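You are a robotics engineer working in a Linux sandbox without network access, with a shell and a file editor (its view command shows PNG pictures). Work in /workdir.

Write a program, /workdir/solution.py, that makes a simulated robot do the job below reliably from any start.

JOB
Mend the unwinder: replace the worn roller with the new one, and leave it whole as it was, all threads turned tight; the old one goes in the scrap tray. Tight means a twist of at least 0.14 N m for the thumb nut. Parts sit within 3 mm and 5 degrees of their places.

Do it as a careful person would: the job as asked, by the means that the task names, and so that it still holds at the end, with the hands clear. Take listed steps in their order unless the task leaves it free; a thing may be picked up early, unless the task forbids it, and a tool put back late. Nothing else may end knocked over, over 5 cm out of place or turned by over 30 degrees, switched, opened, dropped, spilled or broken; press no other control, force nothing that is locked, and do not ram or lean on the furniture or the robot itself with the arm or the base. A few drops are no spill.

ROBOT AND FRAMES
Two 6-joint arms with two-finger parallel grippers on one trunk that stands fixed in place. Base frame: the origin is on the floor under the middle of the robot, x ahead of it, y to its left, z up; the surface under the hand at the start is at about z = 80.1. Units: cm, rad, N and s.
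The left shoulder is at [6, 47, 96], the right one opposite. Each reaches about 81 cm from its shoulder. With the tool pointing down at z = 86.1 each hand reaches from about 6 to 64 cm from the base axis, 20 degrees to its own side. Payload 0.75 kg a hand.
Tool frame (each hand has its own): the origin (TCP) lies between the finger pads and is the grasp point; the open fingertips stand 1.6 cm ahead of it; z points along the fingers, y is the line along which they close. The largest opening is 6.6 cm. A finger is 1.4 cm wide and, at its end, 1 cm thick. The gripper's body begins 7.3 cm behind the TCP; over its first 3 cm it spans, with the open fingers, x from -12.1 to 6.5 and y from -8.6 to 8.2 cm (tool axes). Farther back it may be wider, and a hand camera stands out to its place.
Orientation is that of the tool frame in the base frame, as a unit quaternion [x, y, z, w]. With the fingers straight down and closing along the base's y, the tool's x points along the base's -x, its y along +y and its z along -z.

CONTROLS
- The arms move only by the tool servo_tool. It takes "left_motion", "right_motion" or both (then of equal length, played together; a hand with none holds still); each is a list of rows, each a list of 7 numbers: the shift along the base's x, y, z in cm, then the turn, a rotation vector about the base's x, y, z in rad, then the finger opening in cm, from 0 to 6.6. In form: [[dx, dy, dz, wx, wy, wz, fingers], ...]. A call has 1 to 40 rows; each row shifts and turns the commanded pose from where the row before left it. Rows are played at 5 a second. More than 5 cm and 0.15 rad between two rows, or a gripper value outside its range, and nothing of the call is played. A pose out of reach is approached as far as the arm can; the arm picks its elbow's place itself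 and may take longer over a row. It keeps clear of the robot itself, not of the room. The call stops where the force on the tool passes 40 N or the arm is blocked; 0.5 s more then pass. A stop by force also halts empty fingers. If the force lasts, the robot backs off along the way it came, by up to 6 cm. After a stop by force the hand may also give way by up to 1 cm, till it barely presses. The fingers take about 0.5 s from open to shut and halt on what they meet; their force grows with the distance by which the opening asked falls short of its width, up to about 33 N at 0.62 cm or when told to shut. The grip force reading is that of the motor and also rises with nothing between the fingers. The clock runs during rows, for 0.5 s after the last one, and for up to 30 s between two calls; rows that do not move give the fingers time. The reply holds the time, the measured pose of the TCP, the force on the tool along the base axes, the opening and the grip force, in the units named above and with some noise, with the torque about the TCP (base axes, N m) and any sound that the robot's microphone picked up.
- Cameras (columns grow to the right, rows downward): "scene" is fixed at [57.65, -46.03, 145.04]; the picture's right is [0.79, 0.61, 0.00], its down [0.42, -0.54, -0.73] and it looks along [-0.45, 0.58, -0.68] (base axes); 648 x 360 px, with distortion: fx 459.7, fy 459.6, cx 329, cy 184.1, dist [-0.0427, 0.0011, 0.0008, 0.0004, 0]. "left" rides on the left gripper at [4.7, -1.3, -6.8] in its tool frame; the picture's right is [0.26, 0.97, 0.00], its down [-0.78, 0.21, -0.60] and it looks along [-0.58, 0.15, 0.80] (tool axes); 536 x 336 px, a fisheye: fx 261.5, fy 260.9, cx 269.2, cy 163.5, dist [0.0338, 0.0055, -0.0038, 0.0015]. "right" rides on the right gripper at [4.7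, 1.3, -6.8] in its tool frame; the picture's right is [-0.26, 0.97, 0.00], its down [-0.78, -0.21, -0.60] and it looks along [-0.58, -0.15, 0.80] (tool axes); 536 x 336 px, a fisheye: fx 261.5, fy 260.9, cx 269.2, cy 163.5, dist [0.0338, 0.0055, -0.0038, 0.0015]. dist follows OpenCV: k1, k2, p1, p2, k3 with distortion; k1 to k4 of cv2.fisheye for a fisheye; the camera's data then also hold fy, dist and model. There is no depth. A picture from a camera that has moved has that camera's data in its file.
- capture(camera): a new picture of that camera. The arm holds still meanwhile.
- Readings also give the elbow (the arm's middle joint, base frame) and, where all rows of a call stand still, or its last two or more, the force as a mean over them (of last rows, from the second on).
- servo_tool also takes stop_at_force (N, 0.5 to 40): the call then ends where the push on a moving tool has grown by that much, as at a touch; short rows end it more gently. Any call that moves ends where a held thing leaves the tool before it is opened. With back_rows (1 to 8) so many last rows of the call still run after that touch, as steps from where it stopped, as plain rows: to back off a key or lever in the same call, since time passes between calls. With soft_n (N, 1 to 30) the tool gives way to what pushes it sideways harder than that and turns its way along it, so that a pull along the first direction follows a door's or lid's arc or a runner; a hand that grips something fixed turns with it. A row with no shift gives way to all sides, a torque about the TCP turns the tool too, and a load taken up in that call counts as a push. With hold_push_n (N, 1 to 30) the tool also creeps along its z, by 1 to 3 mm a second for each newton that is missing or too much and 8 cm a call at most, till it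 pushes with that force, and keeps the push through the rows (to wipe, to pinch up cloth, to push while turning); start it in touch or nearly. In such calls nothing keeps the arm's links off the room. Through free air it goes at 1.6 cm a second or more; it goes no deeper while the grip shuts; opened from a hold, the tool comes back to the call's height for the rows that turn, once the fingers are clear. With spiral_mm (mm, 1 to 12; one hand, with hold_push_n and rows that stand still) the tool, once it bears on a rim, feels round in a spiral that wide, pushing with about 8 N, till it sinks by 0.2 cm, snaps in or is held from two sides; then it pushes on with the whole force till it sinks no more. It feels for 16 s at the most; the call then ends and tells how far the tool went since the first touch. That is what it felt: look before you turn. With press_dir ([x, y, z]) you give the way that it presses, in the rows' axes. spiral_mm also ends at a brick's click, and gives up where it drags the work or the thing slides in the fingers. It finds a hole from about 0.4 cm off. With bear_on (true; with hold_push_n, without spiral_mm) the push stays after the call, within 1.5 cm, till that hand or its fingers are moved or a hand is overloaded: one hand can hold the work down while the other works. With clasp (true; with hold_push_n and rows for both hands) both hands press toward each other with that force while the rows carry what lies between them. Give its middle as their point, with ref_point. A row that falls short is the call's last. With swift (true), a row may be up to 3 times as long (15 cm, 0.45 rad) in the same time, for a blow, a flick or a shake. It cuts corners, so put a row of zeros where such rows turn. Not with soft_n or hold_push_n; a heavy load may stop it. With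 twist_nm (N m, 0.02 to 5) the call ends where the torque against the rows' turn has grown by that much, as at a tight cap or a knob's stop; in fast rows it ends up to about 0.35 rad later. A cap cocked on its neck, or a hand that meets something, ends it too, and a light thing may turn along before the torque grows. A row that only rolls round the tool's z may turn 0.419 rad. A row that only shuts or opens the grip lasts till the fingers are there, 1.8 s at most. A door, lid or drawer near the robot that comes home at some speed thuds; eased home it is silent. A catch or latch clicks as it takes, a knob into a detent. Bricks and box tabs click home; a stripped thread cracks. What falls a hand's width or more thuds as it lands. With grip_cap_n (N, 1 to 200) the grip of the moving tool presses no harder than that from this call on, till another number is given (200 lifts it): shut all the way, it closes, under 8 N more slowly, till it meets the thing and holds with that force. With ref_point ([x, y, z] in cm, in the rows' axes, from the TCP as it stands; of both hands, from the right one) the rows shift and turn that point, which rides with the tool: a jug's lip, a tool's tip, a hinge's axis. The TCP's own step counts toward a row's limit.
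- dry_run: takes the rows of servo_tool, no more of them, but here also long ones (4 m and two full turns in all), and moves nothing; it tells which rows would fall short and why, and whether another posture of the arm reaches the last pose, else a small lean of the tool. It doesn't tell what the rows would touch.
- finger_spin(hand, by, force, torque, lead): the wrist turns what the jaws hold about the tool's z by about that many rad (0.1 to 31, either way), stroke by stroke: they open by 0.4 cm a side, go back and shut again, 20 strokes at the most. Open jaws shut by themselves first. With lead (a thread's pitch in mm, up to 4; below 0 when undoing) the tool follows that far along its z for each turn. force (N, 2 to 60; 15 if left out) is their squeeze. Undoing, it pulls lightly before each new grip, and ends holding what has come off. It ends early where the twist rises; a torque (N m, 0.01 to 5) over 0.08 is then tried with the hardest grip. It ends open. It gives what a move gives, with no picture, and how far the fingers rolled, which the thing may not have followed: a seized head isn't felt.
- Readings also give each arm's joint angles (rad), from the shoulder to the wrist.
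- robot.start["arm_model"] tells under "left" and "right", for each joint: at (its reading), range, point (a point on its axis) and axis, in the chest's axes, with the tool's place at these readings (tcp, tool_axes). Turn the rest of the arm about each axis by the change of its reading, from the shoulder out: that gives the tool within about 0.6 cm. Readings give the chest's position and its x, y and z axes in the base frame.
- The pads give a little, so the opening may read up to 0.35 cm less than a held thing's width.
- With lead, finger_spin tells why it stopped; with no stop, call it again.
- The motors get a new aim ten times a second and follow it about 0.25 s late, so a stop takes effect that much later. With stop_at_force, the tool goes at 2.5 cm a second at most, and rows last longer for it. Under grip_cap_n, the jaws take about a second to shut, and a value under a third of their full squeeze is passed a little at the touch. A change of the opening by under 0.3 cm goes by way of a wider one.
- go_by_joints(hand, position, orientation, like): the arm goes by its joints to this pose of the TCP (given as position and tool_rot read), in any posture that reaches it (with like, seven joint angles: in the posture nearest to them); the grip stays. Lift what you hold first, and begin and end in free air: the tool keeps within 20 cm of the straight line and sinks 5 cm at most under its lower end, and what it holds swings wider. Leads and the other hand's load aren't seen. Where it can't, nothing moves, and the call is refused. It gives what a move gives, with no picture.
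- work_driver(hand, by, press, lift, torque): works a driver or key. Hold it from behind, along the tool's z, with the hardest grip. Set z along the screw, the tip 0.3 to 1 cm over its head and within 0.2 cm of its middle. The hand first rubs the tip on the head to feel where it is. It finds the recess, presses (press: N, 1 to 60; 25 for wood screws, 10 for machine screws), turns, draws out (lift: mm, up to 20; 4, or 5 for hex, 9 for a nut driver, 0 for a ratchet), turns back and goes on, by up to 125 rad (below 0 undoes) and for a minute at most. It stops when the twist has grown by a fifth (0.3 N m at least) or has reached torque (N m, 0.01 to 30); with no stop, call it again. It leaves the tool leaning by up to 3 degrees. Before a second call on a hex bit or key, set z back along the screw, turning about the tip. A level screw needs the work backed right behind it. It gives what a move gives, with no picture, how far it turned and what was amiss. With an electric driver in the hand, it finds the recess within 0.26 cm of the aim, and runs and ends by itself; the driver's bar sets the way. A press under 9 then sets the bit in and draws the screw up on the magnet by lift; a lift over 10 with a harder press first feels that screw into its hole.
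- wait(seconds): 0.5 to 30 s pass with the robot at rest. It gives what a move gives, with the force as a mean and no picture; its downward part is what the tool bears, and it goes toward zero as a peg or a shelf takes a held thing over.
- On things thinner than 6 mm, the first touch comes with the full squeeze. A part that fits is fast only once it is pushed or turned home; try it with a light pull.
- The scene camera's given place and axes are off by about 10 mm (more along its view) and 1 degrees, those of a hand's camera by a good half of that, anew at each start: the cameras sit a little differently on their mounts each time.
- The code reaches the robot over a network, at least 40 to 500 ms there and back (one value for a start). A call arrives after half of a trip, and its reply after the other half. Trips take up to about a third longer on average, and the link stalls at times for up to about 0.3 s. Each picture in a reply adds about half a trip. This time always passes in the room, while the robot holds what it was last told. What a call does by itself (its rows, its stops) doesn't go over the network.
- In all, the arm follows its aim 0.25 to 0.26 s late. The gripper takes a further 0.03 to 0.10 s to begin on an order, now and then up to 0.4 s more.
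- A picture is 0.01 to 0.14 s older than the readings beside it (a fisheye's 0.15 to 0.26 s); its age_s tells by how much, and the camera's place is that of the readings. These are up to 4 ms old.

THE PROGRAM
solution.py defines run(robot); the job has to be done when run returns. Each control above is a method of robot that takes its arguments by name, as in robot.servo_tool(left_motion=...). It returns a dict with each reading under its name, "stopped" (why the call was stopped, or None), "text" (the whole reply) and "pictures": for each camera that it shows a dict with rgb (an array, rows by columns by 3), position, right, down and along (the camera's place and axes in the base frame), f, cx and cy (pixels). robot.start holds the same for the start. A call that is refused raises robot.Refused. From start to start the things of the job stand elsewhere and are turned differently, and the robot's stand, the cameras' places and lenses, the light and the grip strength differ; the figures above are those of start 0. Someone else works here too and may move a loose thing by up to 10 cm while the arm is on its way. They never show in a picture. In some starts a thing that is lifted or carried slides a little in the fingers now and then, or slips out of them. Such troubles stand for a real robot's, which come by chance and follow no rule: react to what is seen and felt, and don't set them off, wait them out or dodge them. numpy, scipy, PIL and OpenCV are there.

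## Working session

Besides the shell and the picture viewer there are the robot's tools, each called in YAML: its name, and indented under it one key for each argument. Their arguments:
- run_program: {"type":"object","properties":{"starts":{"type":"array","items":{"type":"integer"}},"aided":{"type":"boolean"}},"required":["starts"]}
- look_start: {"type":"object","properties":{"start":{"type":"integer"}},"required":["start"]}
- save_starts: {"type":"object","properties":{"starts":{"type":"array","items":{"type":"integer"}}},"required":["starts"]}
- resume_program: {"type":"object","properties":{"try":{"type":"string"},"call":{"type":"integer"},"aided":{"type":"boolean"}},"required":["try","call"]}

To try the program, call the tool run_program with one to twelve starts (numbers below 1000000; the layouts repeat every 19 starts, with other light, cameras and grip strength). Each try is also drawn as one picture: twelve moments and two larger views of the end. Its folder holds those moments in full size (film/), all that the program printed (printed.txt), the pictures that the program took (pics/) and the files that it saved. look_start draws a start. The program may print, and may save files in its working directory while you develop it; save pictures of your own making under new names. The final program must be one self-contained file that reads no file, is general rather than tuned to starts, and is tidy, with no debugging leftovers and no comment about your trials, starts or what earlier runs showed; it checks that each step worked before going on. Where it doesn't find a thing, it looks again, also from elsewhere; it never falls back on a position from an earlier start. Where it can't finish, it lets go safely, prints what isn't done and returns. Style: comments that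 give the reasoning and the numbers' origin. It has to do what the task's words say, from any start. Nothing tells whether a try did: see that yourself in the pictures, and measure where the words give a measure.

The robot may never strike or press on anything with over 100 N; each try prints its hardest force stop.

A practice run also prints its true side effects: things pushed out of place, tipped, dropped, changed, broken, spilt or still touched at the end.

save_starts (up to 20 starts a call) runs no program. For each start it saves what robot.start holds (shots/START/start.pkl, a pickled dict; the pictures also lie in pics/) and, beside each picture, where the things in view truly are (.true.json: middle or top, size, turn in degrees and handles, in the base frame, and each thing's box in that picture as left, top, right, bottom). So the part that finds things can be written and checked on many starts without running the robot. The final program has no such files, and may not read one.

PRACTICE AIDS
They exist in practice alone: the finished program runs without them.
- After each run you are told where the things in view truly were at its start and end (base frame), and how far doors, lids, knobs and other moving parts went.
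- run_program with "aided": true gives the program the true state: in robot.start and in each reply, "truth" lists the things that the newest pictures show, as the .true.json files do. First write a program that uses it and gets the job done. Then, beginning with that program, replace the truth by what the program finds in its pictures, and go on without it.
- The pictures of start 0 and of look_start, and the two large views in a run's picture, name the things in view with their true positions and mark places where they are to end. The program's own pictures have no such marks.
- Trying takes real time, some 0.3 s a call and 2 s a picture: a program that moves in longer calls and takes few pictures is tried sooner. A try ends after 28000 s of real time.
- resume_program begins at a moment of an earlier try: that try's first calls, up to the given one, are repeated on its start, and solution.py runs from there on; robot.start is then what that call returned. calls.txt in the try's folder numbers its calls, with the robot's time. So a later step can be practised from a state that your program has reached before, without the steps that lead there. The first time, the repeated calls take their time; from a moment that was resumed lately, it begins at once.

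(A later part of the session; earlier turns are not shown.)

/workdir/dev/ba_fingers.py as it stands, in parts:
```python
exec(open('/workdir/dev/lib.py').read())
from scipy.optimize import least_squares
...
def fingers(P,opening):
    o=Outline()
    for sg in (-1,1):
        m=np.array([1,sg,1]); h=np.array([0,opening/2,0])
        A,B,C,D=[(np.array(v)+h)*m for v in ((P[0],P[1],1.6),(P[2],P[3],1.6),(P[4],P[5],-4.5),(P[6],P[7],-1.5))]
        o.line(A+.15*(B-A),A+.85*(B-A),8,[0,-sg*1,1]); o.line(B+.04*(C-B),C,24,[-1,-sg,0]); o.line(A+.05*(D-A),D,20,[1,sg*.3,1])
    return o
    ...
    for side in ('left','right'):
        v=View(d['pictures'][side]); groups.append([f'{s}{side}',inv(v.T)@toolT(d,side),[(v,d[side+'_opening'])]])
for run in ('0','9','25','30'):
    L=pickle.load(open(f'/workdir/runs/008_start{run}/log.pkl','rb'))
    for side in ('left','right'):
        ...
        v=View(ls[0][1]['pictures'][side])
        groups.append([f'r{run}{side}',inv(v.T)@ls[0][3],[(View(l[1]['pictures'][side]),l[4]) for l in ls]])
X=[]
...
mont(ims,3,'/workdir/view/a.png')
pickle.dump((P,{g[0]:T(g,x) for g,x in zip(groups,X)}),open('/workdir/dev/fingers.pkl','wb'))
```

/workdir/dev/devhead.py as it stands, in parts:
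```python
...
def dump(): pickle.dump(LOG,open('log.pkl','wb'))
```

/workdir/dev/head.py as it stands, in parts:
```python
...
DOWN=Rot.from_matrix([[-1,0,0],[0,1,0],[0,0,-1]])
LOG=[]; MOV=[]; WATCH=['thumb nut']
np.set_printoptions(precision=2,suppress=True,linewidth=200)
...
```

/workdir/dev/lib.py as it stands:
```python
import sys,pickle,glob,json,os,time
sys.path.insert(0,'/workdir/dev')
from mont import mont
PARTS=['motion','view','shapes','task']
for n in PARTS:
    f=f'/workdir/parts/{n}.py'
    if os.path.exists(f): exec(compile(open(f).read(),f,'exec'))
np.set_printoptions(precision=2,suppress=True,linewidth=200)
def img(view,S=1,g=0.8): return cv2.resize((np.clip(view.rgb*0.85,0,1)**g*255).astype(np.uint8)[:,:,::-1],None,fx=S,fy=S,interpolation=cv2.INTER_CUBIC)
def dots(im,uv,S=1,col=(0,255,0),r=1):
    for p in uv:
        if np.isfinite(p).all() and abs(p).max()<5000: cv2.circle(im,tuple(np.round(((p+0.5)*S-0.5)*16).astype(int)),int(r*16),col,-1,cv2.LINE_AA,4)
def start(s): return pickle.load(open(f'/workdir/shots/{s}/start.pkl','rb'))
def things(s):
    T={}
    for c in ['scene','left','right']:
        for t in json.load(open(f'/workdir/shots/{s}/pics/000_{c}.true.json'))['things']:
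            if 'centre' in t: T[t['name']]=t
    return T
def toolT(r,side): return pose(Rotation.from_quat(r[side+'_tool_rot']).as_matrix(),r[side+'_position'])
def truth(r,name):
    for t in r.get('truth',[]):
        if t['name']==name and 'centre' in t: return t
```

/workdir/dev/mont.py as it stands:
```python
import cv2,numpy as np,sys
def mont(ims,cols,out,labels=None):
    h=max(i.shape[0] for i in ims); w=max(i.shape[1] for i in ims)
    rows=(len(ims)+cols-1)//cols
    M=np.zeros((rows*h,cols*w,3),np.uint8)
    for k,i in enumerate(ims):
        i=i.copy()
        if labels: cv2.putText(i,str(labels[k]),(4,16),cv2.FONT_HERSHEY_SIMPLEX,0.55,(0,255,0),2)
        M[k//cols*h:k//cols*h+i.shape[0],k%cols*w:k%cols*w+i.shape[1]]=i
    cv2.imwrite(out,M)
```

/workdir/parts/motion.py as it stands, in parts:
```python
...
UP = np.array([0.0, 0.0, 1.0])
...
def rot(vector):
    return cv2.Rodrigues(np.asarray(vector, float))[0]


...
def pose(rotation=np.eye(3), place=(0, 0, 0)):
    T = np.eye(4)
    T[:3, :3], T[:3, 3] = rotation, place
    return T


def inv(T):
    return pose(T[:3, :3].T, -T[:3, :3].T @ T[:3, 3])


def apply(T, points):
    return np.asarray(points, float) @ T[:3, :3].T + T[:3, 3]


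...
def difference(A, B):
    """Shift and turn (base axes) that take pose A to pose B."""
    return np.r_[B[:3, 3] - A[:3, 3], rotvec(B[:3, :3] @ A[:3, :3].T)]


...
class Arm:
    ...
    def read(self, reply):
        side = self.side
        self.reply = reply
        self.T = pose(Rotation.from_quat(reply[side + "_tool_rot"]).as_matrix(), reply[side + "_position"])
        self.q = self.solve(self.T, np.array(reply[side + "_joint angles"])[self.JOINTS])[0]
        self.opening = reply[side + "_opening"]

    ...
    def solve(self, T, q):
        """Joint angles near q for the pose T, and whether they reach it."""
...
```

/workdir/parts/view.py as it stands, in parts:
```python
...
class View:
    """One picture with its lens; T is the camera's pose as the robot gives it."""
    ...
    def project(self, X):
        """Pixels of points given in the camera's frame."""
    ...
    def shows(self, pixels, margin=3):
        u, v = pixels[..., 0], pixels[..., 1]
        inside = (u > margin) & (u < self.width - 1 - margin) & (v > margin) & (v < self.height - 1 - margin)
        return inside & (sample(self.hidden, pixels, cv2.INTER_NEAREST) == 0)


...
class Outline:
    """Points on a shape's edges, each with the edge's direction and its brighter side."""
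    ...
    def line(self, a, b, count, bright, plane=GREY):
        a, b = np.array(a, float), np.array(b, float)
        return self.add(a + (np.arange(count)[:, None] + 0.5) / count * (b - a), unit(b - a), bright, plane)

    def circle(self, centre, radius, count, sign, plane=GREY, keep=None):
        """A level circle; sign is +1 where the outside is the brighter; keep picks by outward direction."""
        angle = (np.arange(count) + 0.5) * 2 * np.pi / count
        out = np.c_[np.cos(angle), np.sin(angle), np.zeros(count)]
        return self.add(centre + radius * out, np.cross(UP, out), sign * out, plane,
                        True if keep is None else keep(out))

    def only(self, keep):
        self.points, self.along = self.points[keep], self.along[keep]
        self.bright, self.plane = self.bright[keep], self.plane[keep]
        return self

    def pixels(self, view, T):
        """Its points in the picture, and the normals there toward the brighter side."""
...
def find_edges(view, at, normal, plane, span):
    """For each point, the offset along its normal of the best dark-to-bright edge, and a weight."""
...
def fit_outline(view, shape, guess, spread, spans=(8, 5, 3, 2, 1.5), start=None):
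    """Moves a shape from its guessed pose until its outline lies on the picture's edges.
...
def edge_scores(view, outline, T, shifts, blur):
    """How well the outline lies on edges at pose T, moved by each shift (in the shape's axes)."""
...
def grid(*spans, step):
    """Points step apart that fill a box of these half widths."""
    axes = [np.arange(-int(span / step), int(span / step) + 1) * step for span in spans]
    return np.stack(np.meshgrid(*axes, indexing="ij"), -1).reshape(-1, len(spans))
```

View /workdir/view/a.png

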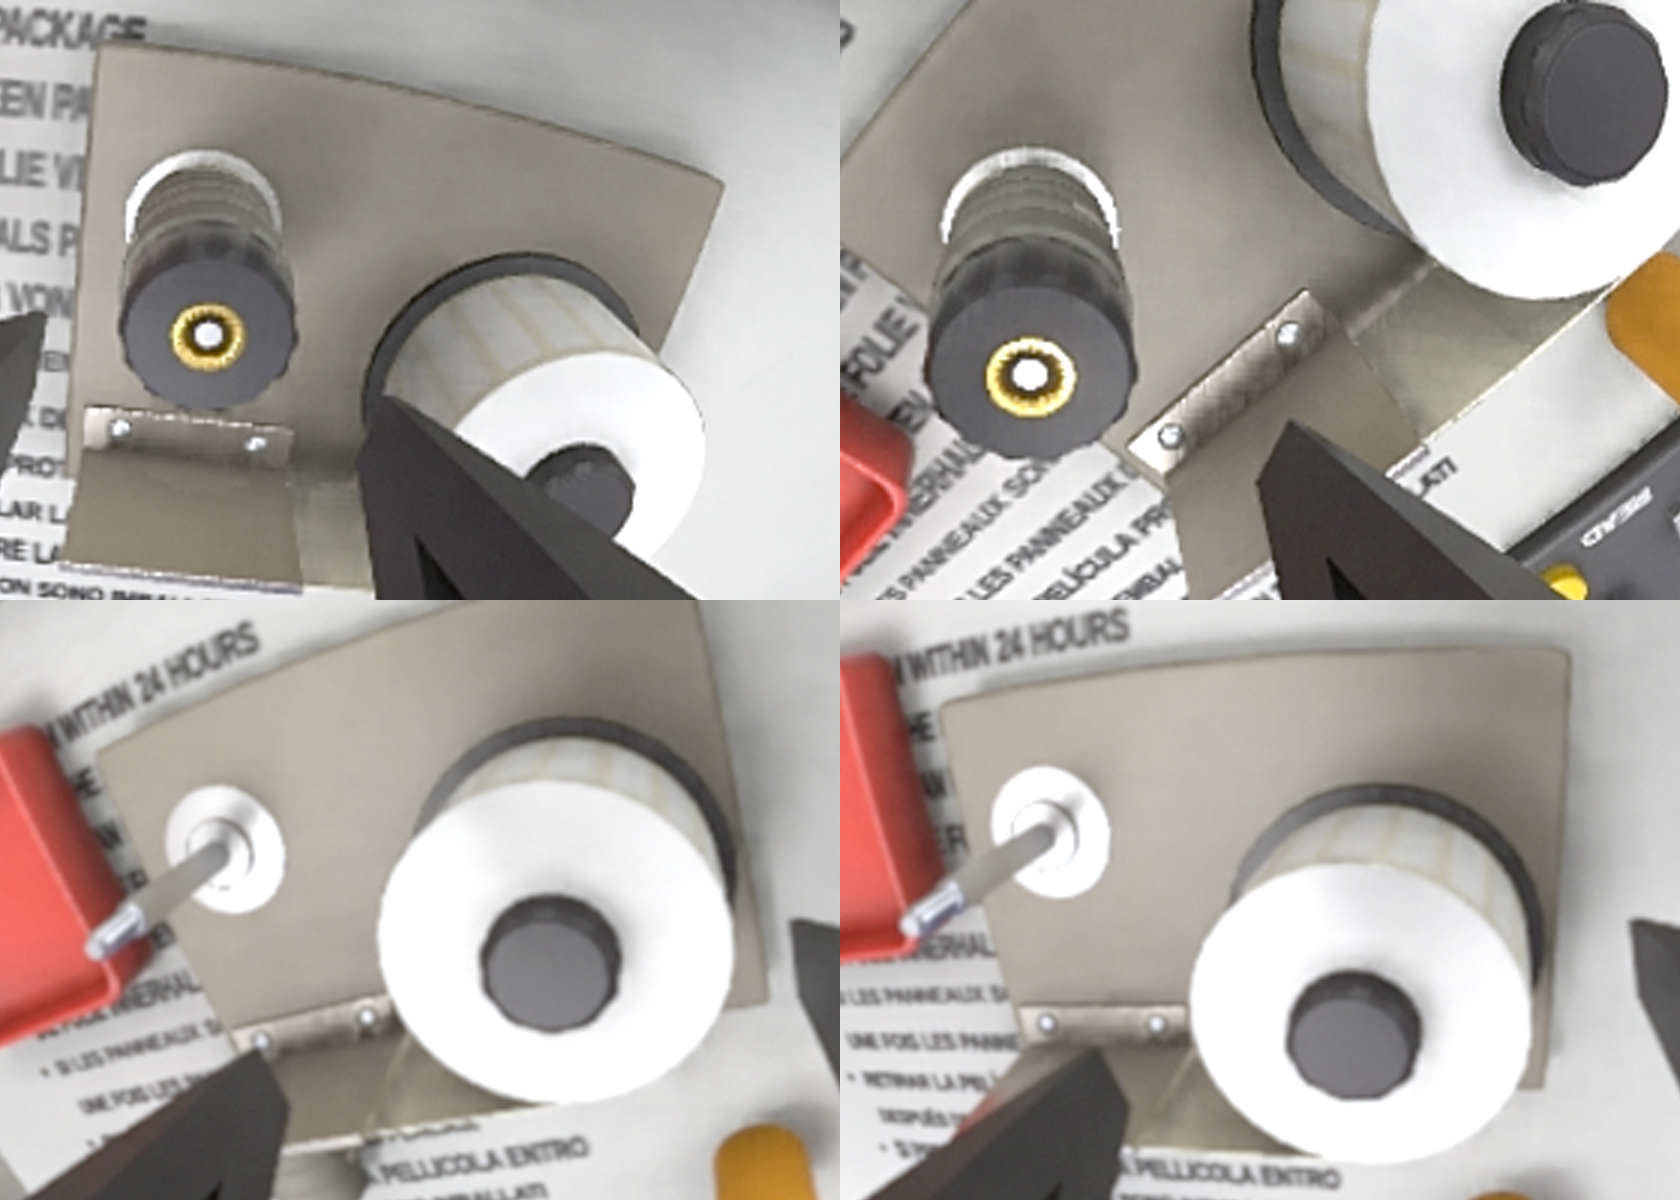

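```bash
cd /workdir && cat > dev/ba_unw.py <<'E'
exec(open('/workdir/dev/lib.py').read())
from scipy.optimize._numdiff import approx_derivative
from scipy.sparse import lil_matrix
FP,MOUNT=pickle.load(open('/workdir/dev/fingers.pkl','rb'))
def hide_fingers(view,mount,opening):
    for sg in (-1,1):
        A,B,C,D=(np.array([(0.93,0,1.6),(-0.1,0,1.6),(-2.29,0.59,-4.5),(1.49,1.52,-1.5)])+[0,opening/2,0])*[1,sg,1]
        t=np.linspace(0,1,12)[:,None]
        pts=view.project(apply(mount,np.r_[A+t*1.9*(D-A),B+t[::-1]*1.3*(C-B)]))
        far=pts[11]+ (pts[11]-pts[9])*30
        poly=np.r_[pts[:12],[far,[far[0],900],[pts[12,0],900]],pts[12:]]
        cv2.fillPoly(view.hidden,[poly.round().astype(np.int32)],1)
    view.hidden=cv2.dilate(view.hidden,np.ones((7,7),np.uint8))
def behind(points,eye,centre,radius,low,high):
    d=eye-points; p=points[:,:2]-centre[:2]
    t0,t1=np.clip((low-points[:,2])/d[:,2],0,1),np.clip((high-points[:,2])/d[:,2],0,1)
    t=np.clip(-(p*d[:,:2]).sum(1)/(d[:,:2]**2).sum(1),t0,t1)
    return (t1>t0+1e-6)&(np.linalg.norm(p+t[:,None]*d[:,:2],axis=1)<radius)
names='x0 y0 h rx ry rr rz hr hz dr dz0 dz1 fr fz br nr nz x1 y1'.split()
P0=np.array([-3.7,-2.7,.8,1.5,8,3,5.5,1.1,7.3,3.5,.9,1.2,1.6,1.0,.55,1.4,7.5,7.3,12.3])
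def unw(P,eye,nut,ref=None):
    # ref: parameters used for the visibility choices
    def build(P):
        x0,y0,h,rx,ry,rr,rz,hr,hz,dr,dz0,dz1,fr,fz,br,nr,nz,x1,y1=P
        o=Outline(); ids=[]
        def mark(k): ids.extend([k]*(len(o.points)-len(ids)))
        for k,(a,b,n,out) in enumerate((((x0,y0),(x0,y1),30,(-1,0,0)),((x0,y1),(x1,y1),22,(0,1,0)),((x0,y0),(3,y0),14,(0,-1,0)))):
            z=0 if (eye-[*np.round(P0[[0,1]]) *0+ ( (-3.7,-2.7) if k!=1 else (-3.7,12.3)),0])@out>0 else h
            o.line((*a,z),(*b,z),n,out); mark(k)
        c=np.array([rx,ry,0]); c0=np.array([1.5,8,0])
        near=lambda c,r:(lambda out:(out@(eye-c))>r)
        far=lambda c,r:(lambda out:(out@(eye-c))<r)
        o.circle(c+rz*UP,rr,40,-1); mark(3)
        o.circle(c+rz*UP,hr,20,1,keep=near(c0,1.1)); mark(4)
        o.circle(c+hz*UP,hr,20,1,keep=far(c0,1.1)); mark(5)
        o.circle(c+dz0*UP,dr,40,1,keep=near(c0,3.5)); mark(6)
        o.circle(c+dz1*UP,rr,36,-1,keep=near(c0,4)); mark(7)
        o.circle(fz*UP,fr,24,-1); mark(8)
        if nut:
            o.circle(nz*UP,br,16,-1,WARM); mark(9)
            o.circle(nz*UP,nr,24,1,keep=far(0*UP,1.0)); mark(10)
        return o,np.array(ids)
    o,ids=build(P)
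    q=build(P0)[0].points
    keep=~behind(q,eye,np.array([1.5,8]),2.9,1.3,5.4)&~behind(q,eye,np.array([1.5,8]),3.4,.9,1.1)
    keep&=~(behind(q,eye,np.array([1.5,8]),1.2,5.5,7.3)&(ids!=4)&(ids!=5))
    keep&=~(behind(q,eye,np.array([0,0]),1.6 if nut else .5,2,7.4)&(ids<9))
    return o.only(keep),ids[keep]
def load():
    items=[]
    for run in ('0','9','25','30'):
        L=pickle.load(open(f'/workdir/runs/008_start{run}/log.pkl','rb'))
        for tag,r,side,T,op,q in L:
            v=View(r['pictures'][side]); m=MOUNT[f'r{run}{side}']; hide_fingers(v,m,op)
            S=truth(r,'thumb nut')
            if S is None: continue
            U=pose(place=[*S['centre'][:2],80])
            items.append(dict(v=v,guess=m@inv(T)@U,nut=True,tag=run+tag,T=T,q=q,m=m,U=U,side=side,run=run))
    L=pickle.load(open('/workdir/runs/006_start0/log.pkl','rb'))
    for tag,r,mv in L[11:22]:
        v=View(r['pictures']['right']); m=MOUNT['r0right']; hide_fingers(v,m,mv['right_opening']); T=toolT(mv,'right')
        U=pose(place=[29.1,-3.3,80])
        items.append(dict(v=v,guess=m@inv(T)@U,nut=False,tag='b'+tag,T=T,q=None,m=m,U=U,side='right',run='b'))
    return items
if __name__=='__main__':
    items=load(); P=P0.copy()
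    for it in items:
        v,G=it['v'],it['guess']; best=None
        for yaw in (-.08,0,.08):
            Gy=G@pose(rot(yaw*UP)); o,_=unw(P,inv(G)[:3,3],it['nut']); sh=grid(3,3,1,step=.33)
            sc=edge_scores(v,o,Gy,sh,3.0)
            if best is None or sc.max()>best[0]: best=(sc.max(),Gy@pose(place=sh[sc.argmax()]))
        f=fit_outline(v,lambda eye:unw(P,eye,it['nut'])[0],G,[2,2,2,.08,.08,.08],spans=(8,6,5,4),start=best[1])
        it['fit']=f.T; it['match']=f.match; it['score']=best[0]
    def show():
        ims=[]
        for it in items[:6]+items[11:14]+items[-3:]:
            im=img(it['v']); im[it['v'].hidden>0]//=2; o,_=unw(P,inv(it['fit'])[:3,3],it['nut']); dots(im,o.pixels(it['v'],it['fit'])[0]); ims.append(im)
        mont(ims,3,'/workdir/view/a.png')
    use=[it for it in items if it['match']>.2]; print(len(items),len(use))
    NP=len(P)
    for span in (6,5,4,3,2,2):
        obs=[]
        for it in use:
            eye=inv(it['fit'])[:3,3]; o,ids=unw(P,eye,it['nut']); at,n=o.pixels(it['v'],it['fit']); off,w=find_edges(it['v'],at,n,o.plane,span)
            obs.append((it,eye,at+off[:,None]*n,n,np.sqrt(w*it['v'].shows(at)),ids))
        def res(z):
            P=z[:NP]; X=z[NP:].reshape(-1,6); R=[]
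            for x,(it,eye,e,n,w,ids) in zip(X,obs):
                R.append(((it['v'].project(apply(it['fit']@pose(rot(x[3:]),x[:3]),unw(P,eye,it['nut'])[0].points))-e)*n).sum(1)*w)
            return np.r_[np.concatenate(R),X.ravel()*.05,(P-P0)*.3,(P[18]-P[1]-15)*300,(P[16]-7.5)*300]
        z=np.r_[P,np.zeros(6*len(use))]; N=len(res(z)); S=lil_matrix((N,len(z))); k=0
        for i,ob in enumerate(obs):
            n=len(ob[2]); S[k:k+n,:NP]=1; S[k:k+n,NP+6*i:NP+6+6*i]=1; k+=n
        for j in range(6*len(use)): S[k+j,NP+j]=1
        S[k+6*len(use):,:NP]=1
        Jm=approx_derivative(res,z,sparsity=S,abs_step=1e-5,method='2-point').tocsr()
        for _ in range(6):
            r=res(z); W=1/(1+(r/(0.35*span))**2)**2; W[k:]=1
            z=z-np.linalg.solve((Jm.T@Jm.multiply(W[:,None])).toarray(),Jm.T@(W*r))
        P=z[:NP]; r=res(z)[:k]
        for x,it in zip(z[NP:].reshape(-1,6),use): it['fit']=it['fit']@pose(rot(x[3:]),x[:3])
        w=np.concatenate([o[4] for o in obs]); ids=np.concatenate([o[5] for o in obs])
        print(span,dict(zip(names,P.round(3).tolist())),np.median(abs(r[w>0])).round(2))
    for i in range(11): s=(ids==i)&(w>0); print(i,s.sum(),np.median(r[s]).round(2),np.median(abs(r[s])).round(2),np.mean(abs(r[s])<.7).round(2),w[s].mean().round(2))
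    k=0
    for ob in obs:
        it=ob[0]; n=len(ob[2]); rr=r[k:k+n][ob[4]>0]; k+=n
        true=it['U']@inv(it['fit'])@it['m']; d=difference(it['T'],true); it['true']=true; it['good']=np.mean(abs(rr)<.7)
        print(it['tag'],len(rr),np.mean(abs(rr)<.7).round(2),d[:3],np.degrees(d[3:]))
    show(); pickle.dump((P,[{k:v for k,v in it.items() if k!='v'} for it in use]),open('/workdir/dev/unw.pkl','wb'))
E
time python3 dev/ba_unw.py
```

```text
96 96
6 {'x0': -3.69, 'y0': -2.601, 'h': 1.104, 'rx': 1.672, 'ry': 8.191, 'rr': 3.159, 'rz': 5.595, 'hr': 1.202, 'hz': 6.998, 'dr': 3.643, 'dz0': 1.33, 'dz1': 1.608, 'fr': 1.621, 'fz': 1.458, 'br': 0.532, 'nr': 1.297, 'nz': 7.5, 'x1': 7.33, 'y1': 12.399} 0.4
5 {'x0': -3.686, 'y0': -2.592, 'h': 1.253, 'rx': 1.717, 'ry': 8.285, 'rr': 3.211, 'rz': 5.643, 'hr': 1.227, 'hz': 6.807, 'dr': 3.697, 'dz0': 1.375, 'dz1': 1.654, 'fr': 1.631, 'fz': 1.591, 'br': 0.533, 'nr': 1.283, 'nz': 7.5, 'x1': 7.278, 'y1': 12.408} 0.35
4 {'x0': -3.676, 'y0': -2.569, 'h': 1.375, 'rx': 1.746, 'ry': 8.335, 'rr': 3.23, 'rz': 5.713, 'hr': 1.233, 'hz': 6.7, 'dr': 3.718, 'dz0': 1.448, 'dz1': 1.728, 'fr': 1.63, 'fz': 1.662, 'br': 0.536, 'nr': 1.289, 'nz': 7.5, 'x1': 7.277, 'y1': 12.432} 0.31
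3 {'x0': -3.664, 'y0': -2.55, 'h': 1.511, 'rx': 1.699, 'ry': 8.376, 'rr': 3.239, 'rz': 5.811, 'hr': 1.236, 'hz': 6.458, 'dr': 3.73, 'dz0': 1.566, 'dz1': 1.837, 'fr': 1.632, 'fz': 1.743, 'br': 0.54, 'nr': 1.297, 'nz': 7.5, 'x1': 7.284, 'y1': 12.45} 0.24
2 {'x0': -3.653, 'y0': -2.53, 'h': 1.597, 'rx': 1.632, 'ry': 8.395, 'rr': 3.232, 'rz': 5.905, 'hr': 1.238, 'hz': 6.523, 'dr': 3.724, 'dz0': 1.7, 'dz1': 1.961, 'fr': 1.637, 'fz': 1.803, 'br': 0.544, 'nr': 1.304, 'nz': 7.5, 'x1': 7.292, 'y1': 12.47} 0.18
2 {'x0': -3.649, 'y0': -2.537, 'h': 1.603, 'rx': 1.599, 'ry': 8.383, 'rr': 3.222, 'rz': 5.937, 'hr': 1.235, 'hz': 6.55, 'dr': 3.713, 'dz0': 1.748, 'dz1': 2.006, 'fr': 1.636, 'fz': 1.822, 'br': 0.544, 'nr': 1.302, 'nz': 7.5, 'x1': 7.294, 'y1': 12.463} 0.17
0 773 -0.0 0.13 0.79 0.93
1 312 -0.0 0.29 0.68 0.89
2 510 -0.03 0.78 0.47 0.92
3 1988 -0.01 0.13 0.95 0.97
4 555 -0.03 0.15 0.95 0.99
5 665 0.04 0.24 0.86 0.99
6 666 -0.01 0.1 0.93 0.98
7 584 0.03 0.14 0.93 0.99
8 632 0.01 0.18 0.78 0.96
9 862 -0.01 0.19 0.79 0.95
10 771 -0.01 0.59 0.57 0.94
0left0 140 0.82 [-1.52  0.37 -0.1 ] [-2.24  2.01 -0.17]
0left1 85 0.78 [-1.83  0.34  0.01] [-2.32  2.29 -2.07]
0left2 108 0.74 [-0.09 -0.12  0.04] [-1.03  2.39  0.89]
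0left3 53 0.85 [-0.28 -0.13  0.22] [-2.89  2.1   0.83]
0left4 76 0.84 [-0.32 -0.19  0.03] [-2.33  2.11  9.7 ]
0left5 96 0.91 [-2.72  0.89  0.04] [-1.97  2.1  -6.97]
0left6 74 0.92 [-2.52  0.67 -0.09] [-1.98  2.61 -7.21]
0left7 71 0.8 [ 0.07 -0.13  0.15] [-2.11  1.89 11.  ]
0left8 54 0.76 [-2.25  0.94 -0.03] [-1.72  2.08 -6.91]
0left9 69 0.7 [-2.24  0.1  -0.55] [-0.08 -0.21 -5.36]
0left10 66 0.59 [-0.86  0.21  1.13] [-0.49 -2.14  1.04]
0right0 127 0.77 [-0.45 -0.43 -0.26] [ 0.86 -0.04  7.64]
0right1 141 0.91 [-0.07  0.26 -0.1 ] [0.41 0.02 7.58]
0right2 96 0.72 [-0.21  0.28 -0.06] [0.32 0.46 7.39]
0right3 110 0.78 [-1.63  0.63 -0.06] [ 0.48 -0.31 -3.64]
0right4 55 0.84 [-0.05 -0.02 -0.15] [ 0.88  0.36 -2.02]
0right5 63 0.9 [-0.23  0.07 -0.12] [ 0.48  0.17 -1.91]
0right6 86 0.81 [-0.15  0.15 -0.04] [ 1.95 -0.3  -1.77]
0right7 84 0.86 [-1.02  0.57  0.12] [0.56 0.68 0.65]
0right8 79 0.89 [-1.19  0.63  0.1 ] [ 0.7   1.32 -0.77]
0right9 115 0.9 [-1.57  0.69 -0.09] [ 0.77  0.35 -3.44]
0right10 114 0.81 [-1.08  0.52 -0.06] [0.64 0.1  0.55]
9left0 131 0.84 [-1.24  0.7  -0.37] [-0.09  0.63  0.15]
9left1 97 0.8 [-1.54  0.53 -0.29] [ 0.03  0.96 -0.48]
9left2 107 0.76 [ 0.19  0.13 -0.16] [1.14 1.14 2.18]
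9left3 57 0.91 [-0.01  0.1  -0.08] [-0.5   0.71  2.19]
9left4 85 0.73 [-0.07 -0.02 -0.11] [1.39 0.94 1.38]
9left5 106 0.87 [-1.54  0.67 -0.25] [0.15 0.58 1.23]
9left6 86 0.88 [-2.24  0.85 -0.3 ] [ 0.19  0.79 -5.79]
9left7 68 0.69 [-2.54  1.04 -0.29] [-0.18  1.23 -9.14]
9left8 71 0.76 [-1.81  0.8  -0.27] [-0.39  1.2  -4.1 ]
9left9 88 0.8 [-1.76  0.63 -0.35] [ 0.27  1.54 -5.44]
9left10 84 0.89 [-2.31  0.85 -0.23] [-0.02  0.77 -6.45]
9right1 118 0.86 [-1.9   0.65  0.13] [ 2.86  2.31 -3.57]
9right2 94 0.76 [-0.49  0.02  0.43] [ 3.69  2.22 -2.03]
9right3 105 0.71 [-0.26  0.01  0.21] [ 3.98  2.71 -1.57]
9right4 51 0.86 [-0.27 -0.26 -0.07] [ 3.16  2.96 -1.82]
9right5 59 0.92 [-0.46 -0.09  0.06] [ 2.18  2.85 -1.57]
9right6 63 0.97 [-0.23  0.17 -0.11] [ 3.23  3.08 -1.46]
9right7 97 0.78 [-0.72  0.18  0.31] [2.77 2.63 1.88]
9right8 96 0.79 [0.35 0.12 0.65] [2.11 2.88 6.22]
9right9 117 0.86 [-1.79  0.59  0.18] [ 2.81  2.55 -4.16]
9right10 132 0.86 [-0.27  0.13  0.18] [2.45 2.8  7.42]
25left0 133 0.83 [-1.23  0.26 -0.14] [-0.24 -0.55 -0.91]
25left1 86 0.8 [-1.66  0.21 -0.14] [-0.29 -0.34 -2.46]
25left2 99 0.76 [ 0.04 -0.22  0.05] [ 0.82 -0.32 -0.04]
25left3 54 0.89 [-0.17 -0.25  0.05] [-0.63 -0.38  0.19]
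25left4 63 0.9 [-0.19 -0.24 -0.08] [ 0.02 -0.3   8.98]
25left5 85 0.91 [-2.57  0.86 -0.1 ] [-0.26 -0.45 -7.71]
25left6 79 0.9 [-2.47  0.61 -0.13] [-0.37 -0.42 -7.99]
25left7 64 0.8 [-0.   -0.4   0.09] [-0.92 -0.64  8.95]
25left8 67 0.85 [ 0.01 -0.31  0.27] [-1.76 -0.19  7.95]
25left9 95 0.82 [-0.29 -0.46 -0.14] [-0.11 -0.13  9.1 ]
25left10 107 0.8 [ 0.11 -0.34 -0.06] [-0.19 -0.18  9.15]
25right1 120 0.84 [-1.59  0.77 -0.28] [0.95 0.45 1.12]
25right2 98 0.74 [-0.17  0.16 -0.08] [1.81 0.31 2.45]
25right3 87 0.66 [-0.87  0.17 -0.14] [1.75 0.49 6.08]
25right4 50 0.72 [-0.02  0.   -0.37] [0.88 0.58 2.39]
25right5 59 0.86 [-0.22  0.09 -0.26] [0.43 0.46 2.67]
25right6 73 0.85 [-0.11  0.16 -0.31] [2.38 0.01 2.84]
25right7 91 0.85 [-1.73  0.89 -0.04] [-0.1  -0.22 -1.09]
25right8 73 0.81 [-0.69  0.41 -0.05] [ 1.33 -0.58  5.41]
25right9 111 0.86 [-1.64  0.78 -0.29] [ 0.54 -0.32 -0.11]
25right10 112 0.88 [-1.6   0.77 -0.24] [0.77 0.39 0.72]
30left0 155 0.85 [ 0.02 -1.22 -0.16] [ 0.45 -4.42  7.63]
30left1 75 0.51 [-1.28 -0.51  0.72] [ 0.12  1.04 -4.48]
30left2 110 0.84 [ 0.26 -0.74 -0.02] [ 0.27 -4.53  7.09]
30left3 51 0.94 [-0.01 -0.85 -0.05] [ 0.02 -4.43 -1.67]
30left4 74 0.89 [ 0.07 -0.78 -0.09] [ 0.78 -4.07  7.41]
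30left5 113 0.89 [ 0.04 -0.64 -0.21] [ 0.88 -4.33  7.91]
30left6 67 0.69 [-2.01 -0.21  0.49] [-0.29 -1.76 -7.42]
30left7 47 0.83 [-0.1  -1.17  0.15] [ 0.35 -4.    6.41]
30left8 52 0.87 [-0.5  -1.44  0.61] [-1.03 -3.88  5.15]
30left9 71 0.79 [-0.33 -0.98 -0.11] [ 0.44 -4.63  6.62]
30left10 83 0.75 [ 0.31 -0.94 -0.06] [ 0.63 -3.96  7.28]
30right1 116 0.82 [-1.55  0.03 -0.73] [-1.08  1.95 -5.79]
30right2 88 0.84 [ 0.08 -0.59 -0.36] [-0.31  1.99 -3.02]
30right3 112 0.9 [ 0.42 -0.56 -0.65] [-1.28  1.76  6.6 ]
30right4 58 0.81 [ 0.36 -0.66 -0.59] [-1.1   1.67  6.52]
30right5 57 0.88 [ 0.04 -0.66 -0.56] [-1.53  2.13 -2.78]
30right6 58 0.91 [ 0.32 -0.52 -0.77] [-0.48  2.16 -2.79]
30right7 81 0.51 [-0.74 -3.24 -0.17] [ 6.22 -2.69  4.04]
30right8 69 0.38 [-1.02 -2.43 -0.6 ] [7.3  8.74 0.84]
30right9 116 0.84 [-1.34  0.06 -0.83] [-0.82  2.2  -5.84]
30right10 114 0.8 [-1.31 -0.12 -0.66] [-1.    1.98 -4.24]
bv0,0 125 0.87 [-0.93  1.65 -0.09] [ 0.64 -0.33  7.69]
bv0,0 124 0.89 [-0.9   1.64 -0.12] [ 0.66 -0.33  7.59]
bv0.6,0 130 0.87 [-0.98  1.43 -0.13] [ 0.65 -0.16  7.65]
bv1.2,0.4 75 0.87 [-0.81  2.    0.05] [ 0.98  0.86 -2.75]
bv0.6,0.5 75 0.84 [-0.67  1.99  0.03] [1.32 1.05 7.89]
bv1.6,0 72 0.99 [-0.94  1.74 -0.37] [ 1.16  0.55 -1.21]
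bv2.6,0 65 0.97 [-1.1   1.88 -0.07] [ 1.05  0.08 -1.22]
bv-0.5,0 78 0.95 [-0.93  1.79 -0.14] [ 1.64  0.07 -1.46]
bv-1.2,0 51 0.59 [-0.96  2.02  0.01] [-0.1  -0.8   0.33]
bv-0.3,0.4 37 0.78 [-1.04  1.93  0.01] [ 2.25 -0.76 -1.35]
bv0,0 39 0.92 [-0.91  1.75 -0.3 ] [ 1.72  0.48 -1.22]
real	4m4.289s
user	3m27.712s
sys	0m6.854s
```

View /workdir/view/a.png

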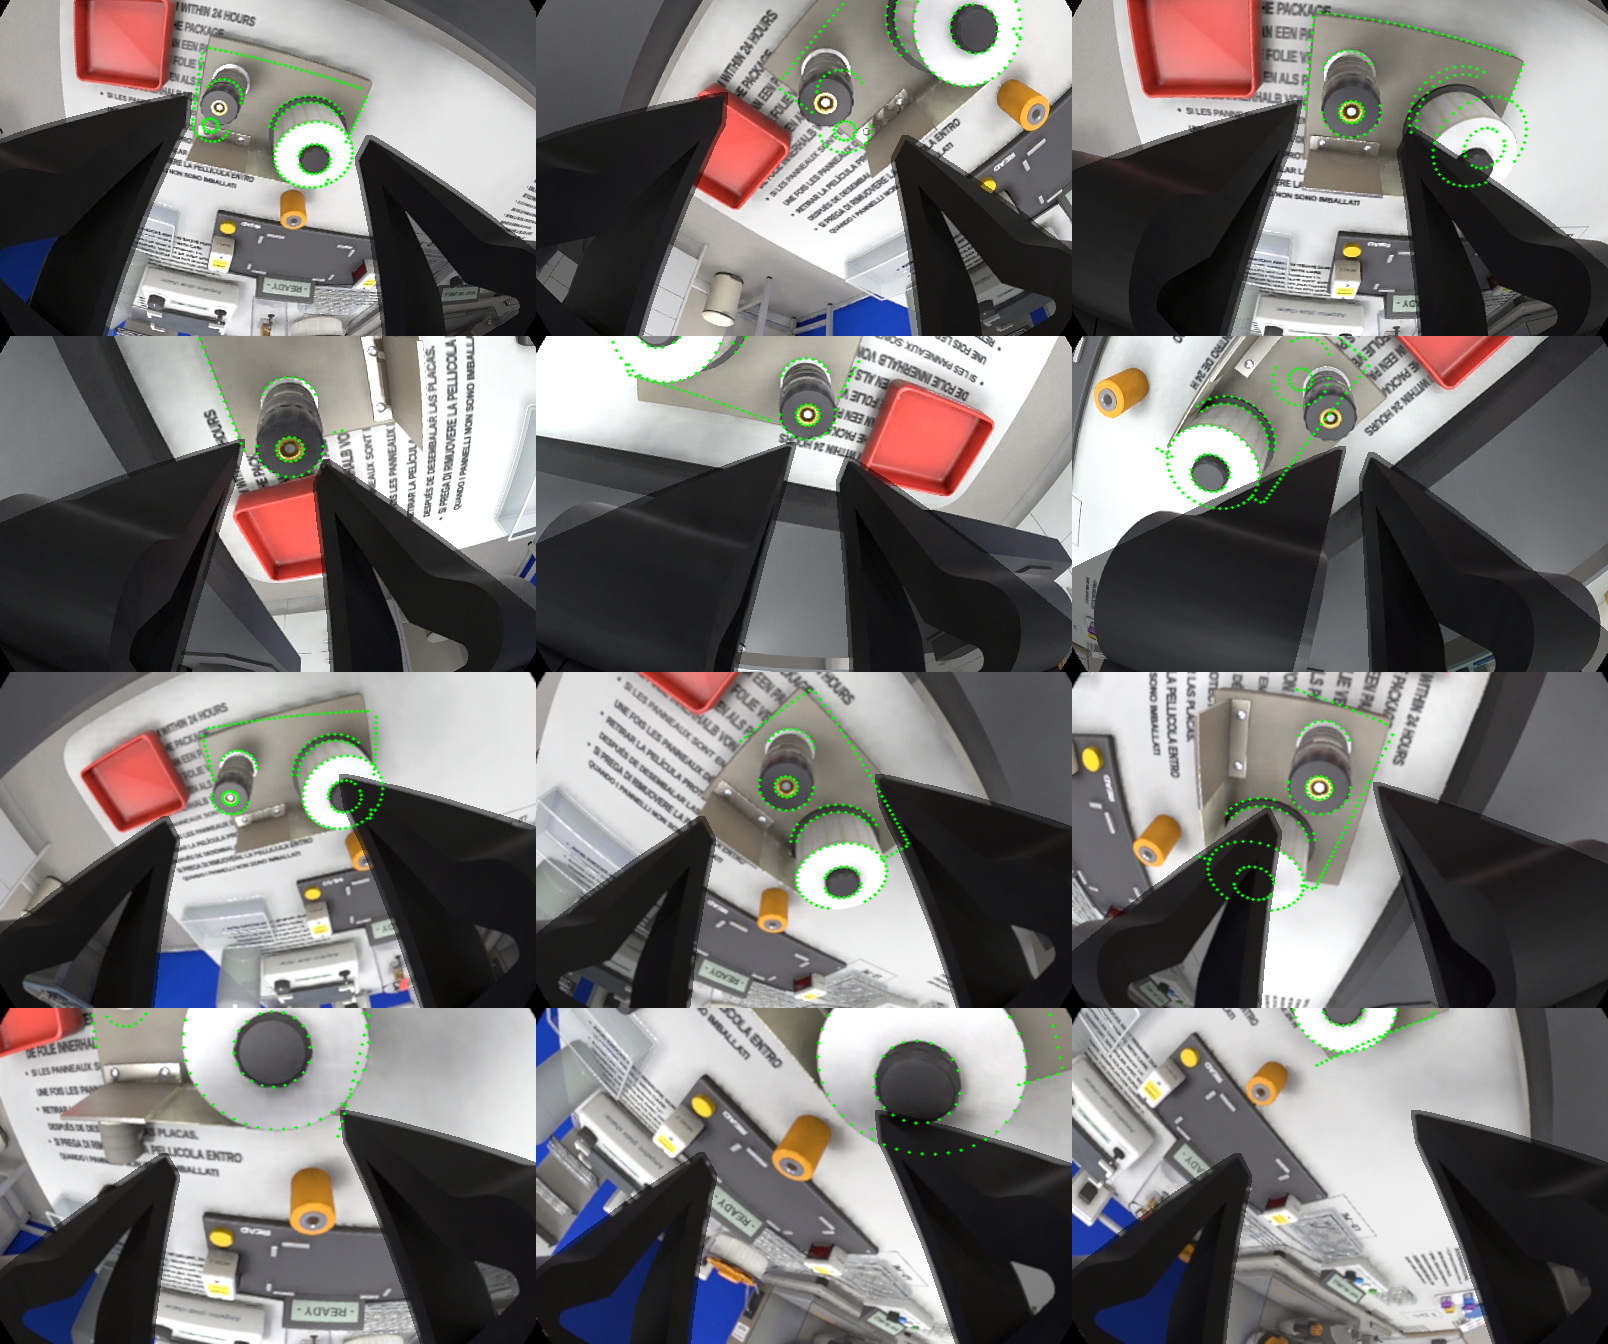

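```bash
cd /workdir && python3 - <<'E'
s=open('dev/ba_unw.py').read()
s=s.replace("P0=np.array([-3.7,-2.7,.8,1.5,8,3,5.5,1.1,7.3,3.5,.9,1.2,1.6,1.0,.55,1.4,7.5,7.3,12.3])","P0=np.array([-3.7,-2.6,1.2,3.1,7.8,3.2,5.7,1.23,6.5,3.7,1.4,1.7,1.6,1.6,.55,1.35,7.5,7.3,12.4])")
s=s.replace("c0=np.array([1.5,8,0])","c0=np.array([3.1,7.8,0])").replace("np.array([1.5,8]),2.9,1.3,5.4","np.array([3.1,7.8]),3.1,1.8,5.6").replace("np.array([1.5,8]),3.4,.9,1.1","np.array([3.1,7.8]),3.6,1.45,1.6").replace("np.array([1.5,8]),1.2,5.5,7.3","np.array([3.1,7.8]),1.3,5.7,6.6")
s=s.replace("    q=build(P0)[0].points\n","    key=(tuple(eye),nut)\n    if key in CACHE: return o.only(CACHE[key]),ids[CACHE[key]]\n    q=build(P0)[0].points\n").replace("    return o.only(keep),ids[keep]","    CACHE[key]=keep\n    return o.only(keep),ids[keep]").replace("def unw(","CACHE={}\ndef unw(")
s=s.replace("L[11:22]","L[11:16]").replace("for yaw in (-.08,0,.08)","for yaw in (-.06,0.0,.06)").replace("sh=grid(3,3,1,step=.33)","sh=grid(2,2,1,step=.33)")
s=s.replace("        print(it['tag'],","        if it['run'] in ('0','30'): print(it['tag'],")
open('dev/ba_unw.py','w').write(s)
E
export OMP_NUM_THREADS=1 OPENBLAS_NUM_THREADS=1; time python3 dev/ba_unw.py
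```

```text
90 90
6 {'x0': -3.713, 'y0': -2.705, 'h': 1.5, 'rx': 2.969, 'ry': 8.155, 'rr': 3.275, 'rz': 5.94, 'hr': 1.25, 'hz': 6.589, 'dr': 3.763, 'dz0': 1.662, 'dz1': 1.949, 'fr': 1.672, 'fz': 1.677, 'br': 0.549, 'nr': 1.323, 'nz': 7.499, 'x1': 7.34, 'y1': 12.295} 0.2
5 {'x0': -3.714, 'y0': -2.705, 'h': 1.527, 'rx': 2.972, 'ry': 8.192, 'rr': 3.288, 'rz': 5.941, 'hr': 1.258, 'hz': 6.586, 'dr': 3.784, 'dz0': 1.662, 'dz1': 1.936, 'fr': 1.678, 'fz': 1.684, 'br': 0.553, 'nr': 1.326, 'nz': 7.498, 'x1': 7.331, 'y1': 12.296} 0.19
4 {'x0': -3.712, 'y0': -2.702, 'h': 1.522, 'rx': 2.975, 'ry': 8.192, 'rr': 3.289, 'rz': 5.941, 'hr': 1.259, 'hz': 6.583, 'dr': 3.785, 'dz0': 1.662, 'dz1': 1.936, 'fr': 1.678, 'fz': 1.684, 'br': 0.554, 'nr': 1.325, 'nz': 7.499, 'x1': 7.322, 'y1': 12.299} 0.18
3 {'x0': -3.711, 'y0': -2.7, 'h': 1.516, 'rx': 2.977, 'ry': 8.191, 'rr': 3.289, 'rz': 5.939, 'hr': 1.26, 'hz': 6.577, 'dr': 3.785, 'dz0': 1.661, 'dz1': 1.934, 'fr': 1.678, 'fz': 1.684, 'br': 0.555, 'nr': 1.326, 'nz': 7.499, 'x1': 7.315, 'y1': 12.3} 0.17
2 {'x0': -3.709, 'y0': -2.7, 'h': 1.505, 'rx': 2.978, 'ry': 8.187, 'rr': 3.288, 'rz': 5.935, 'hr': 1.261, 'hz': 6.564, 'dr': 3.784, 'dz0': 1.657, 'dz1': 1.93, 'fr': 1.676, 'fz': 1.683, 'br': 0.555, 'nr': 1.326, 'nz': 7.499, 'x1': 7.308, 'y1': 12.3} 0.16
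2 {'x0': -3.709, 'y0': -2.7, 'h': 1.504, 'rx': 2.979, 'ry': 8.187, 'rr': 3.288, 'rz': 5.933, 'hr': 1.261, 'hz': 6.562, 'dr': 3.784, 'dz0': 1.655, 'dz1': 1.928, 'fr': 1.676, 'fz': 1.681, 'br': 0.554, 'nr': 1.326, 'nz': 7.499, 'x1': 7.307, 'y1': 12.3} 0.16
0 1380 -0.01 0.12 0.94 0.98
1 392 0.01 0.15 0.94 0.97
2 587 -0.06 0.23 0.79 0.96
3 2150 -0.0 0.11 0.98 0.97
4 545 -0.02 0.15 1.0 1.0
5 617 0.05 0.26 0.9 1.0
6 746 -0.0 0.12 0.99 0.99
7 645 0.03 0.13 0.98 1.0
8 797 -0.0 0.16 0.98 1.0
9 1330 -0.01 0.18 0.84 1.0
10 1018 0.07 0.47 0.66 0.98
0left0 185 0.93 [-0.2  -0.1   0.27] [-1.99  2.43  0.65]
0left1 115 0.9 [-0.15 -0.15  0.24] [-2.1   2.36  0.78]
0left2 146 0.93 [-0.17 -0.04  0.21] [-2.29  2.31  0.75]
0left3 56 0.86 [-0.26 -0.06  0.38] [-2.66  2.05  0.83]
0left4 98 0.94 [-0.27 -0.08  0.28] [-2.16  2.18  0.6 ]
0left5 131 0.97 [-0.25 -0.02  0.3 ] [-2.07  2.17  0.56]
0left6 107 0.87 [-0.12 -0.18  0.15] [-2.01  2.5   0.65]
0left7 78 0.85 [ 0.   -0.03  0.31] [-1.97  2.18  1.58]
0left8 75 0.81 [0.06 0.16 0.21] [-1.83  2.28  1.45]
0left9 103 0.83 [-0.13 -0.15  0.23] [-2.23  1.93  1.06]
0left10 107 0.84 [-0.2  -0.16  0.23] [-2.17  2.21  0.94]
0right0 157 0.86 [-0.04  0.1   0.19] [ 1.11  0.52 -1.64]
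0right1 163 0.98 [-0.14  0.23  0.13] [ 0.61 -0.01 -1.66]
0right2 130 0.85 [-0.18  0.2   0.22] [ 0.39  0.22 -1.7 ]
0right3 142 0.91 [-0.11  0.2   0.13] [ 0.73  0.09 -1.82]
0right4 70 0.9 [-0.11  0.13  0.16] [ 0.78  0.1  -1.68]
0right5 63 0.97 [-0.17  0.13  0.12] [ 0.64  0.14 -1.98]
0right6 109 0.95 [-0.16  0.23  0.07] [ 0.78 -0.07 -1.79]
0right7 144 0.84 [-0.14  0.21  0.32] [ 0.53  0.83 -1.85]
0right8 120 0.88 [-0.08  0.21  0.2 ] [ 0.74  0.87 -1.66]
0right9 146 1.0 [-0.16  0.18  0.15] [ 1.09  0.48 -1.69]
0right10 158 0.94 [-0.16  0.24  0.13] [ 0.66  0.17 -1.83]
30left0 187 0.93 [ 0.31 -0.77  0.24] [ 0.2  -3.85 -1.76]
30left1 94 0.81 [ 0.1  -0.86  0.03] [ 0.62 -4.27 -1.56]
30left2 138 0.9 [ 0.1  -0.82  0.18] [ 0.05 -4.1  -2.16]
30left3 52 0.94 [-0.   -0.8   0.12] [ 0.22 -4.43 -1.76]
30left4 101 0.98 [-0.02 -0.77  0.15] [ 0.51 -4.28 -1.75]
30left5 117 0.97 [ 0.03 -0.71  0.04] [ 0.64 -4.4  -1.24]
30left6 96 0.85 [ 0.1  -0.84  0.08] [ 0.44 -4.29 -1.52]
30left7 53 0.81 [-0.34 -1.08  0.28] [ 0.28 -3.87 -2.92]
30left8 52 0.92 [-0.87 -1.33  0.75] [-1.18 -3.78 -4.15]
30left9 78 0.76 [-0.07 -0.82  0.16] [ 0.15 -4.51 -2.64]
30left10 95 0.79 [ 0.1  -0.94  0.11] [ 0.41 -4.   -1.95]
30right1 156 0.94 [ 0.2  -0.56 -0.48] [-1.14  1.9  -2.61]
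30right2 109 0.84 [ 0.11 -0.59 -0.28] [-1.15  2.06 -2.66]
30right3 121 0.96 [ 0.25 -0.62 -0.39] [-1.11  1.82 -2.68]
30right4 59 0.93 [ 0.22 -0.64 -0.39] [-0.85  1.8  -2.7 ]
30right5 60 0.9 [ 0.1  -0.62 -0.37] [-1.29  2.08 -2.82]
30right6 57 0.98 [ 0.25 -0.54 -0.48] [-1.16  1.94 -2.77]
30right7 133 0.86 [ 0.4  -0.6  -0.52] [-0.77  2.47 -3.32]
30right8 120 0.86 [ 0.45 -0.31 -0.38] [-0.68  3.31 -2.81]
30right9 145 0.97 [ 0.22 -0.5  -0.59] [-0.73  2.08 -2.66]
30right10 141 0.94 [ 0.18 -0.61 -0.44] [-1.12  2.02 -2.82]
real	1m7.792s
user	1m5.503s
sys	0m2.999s
```

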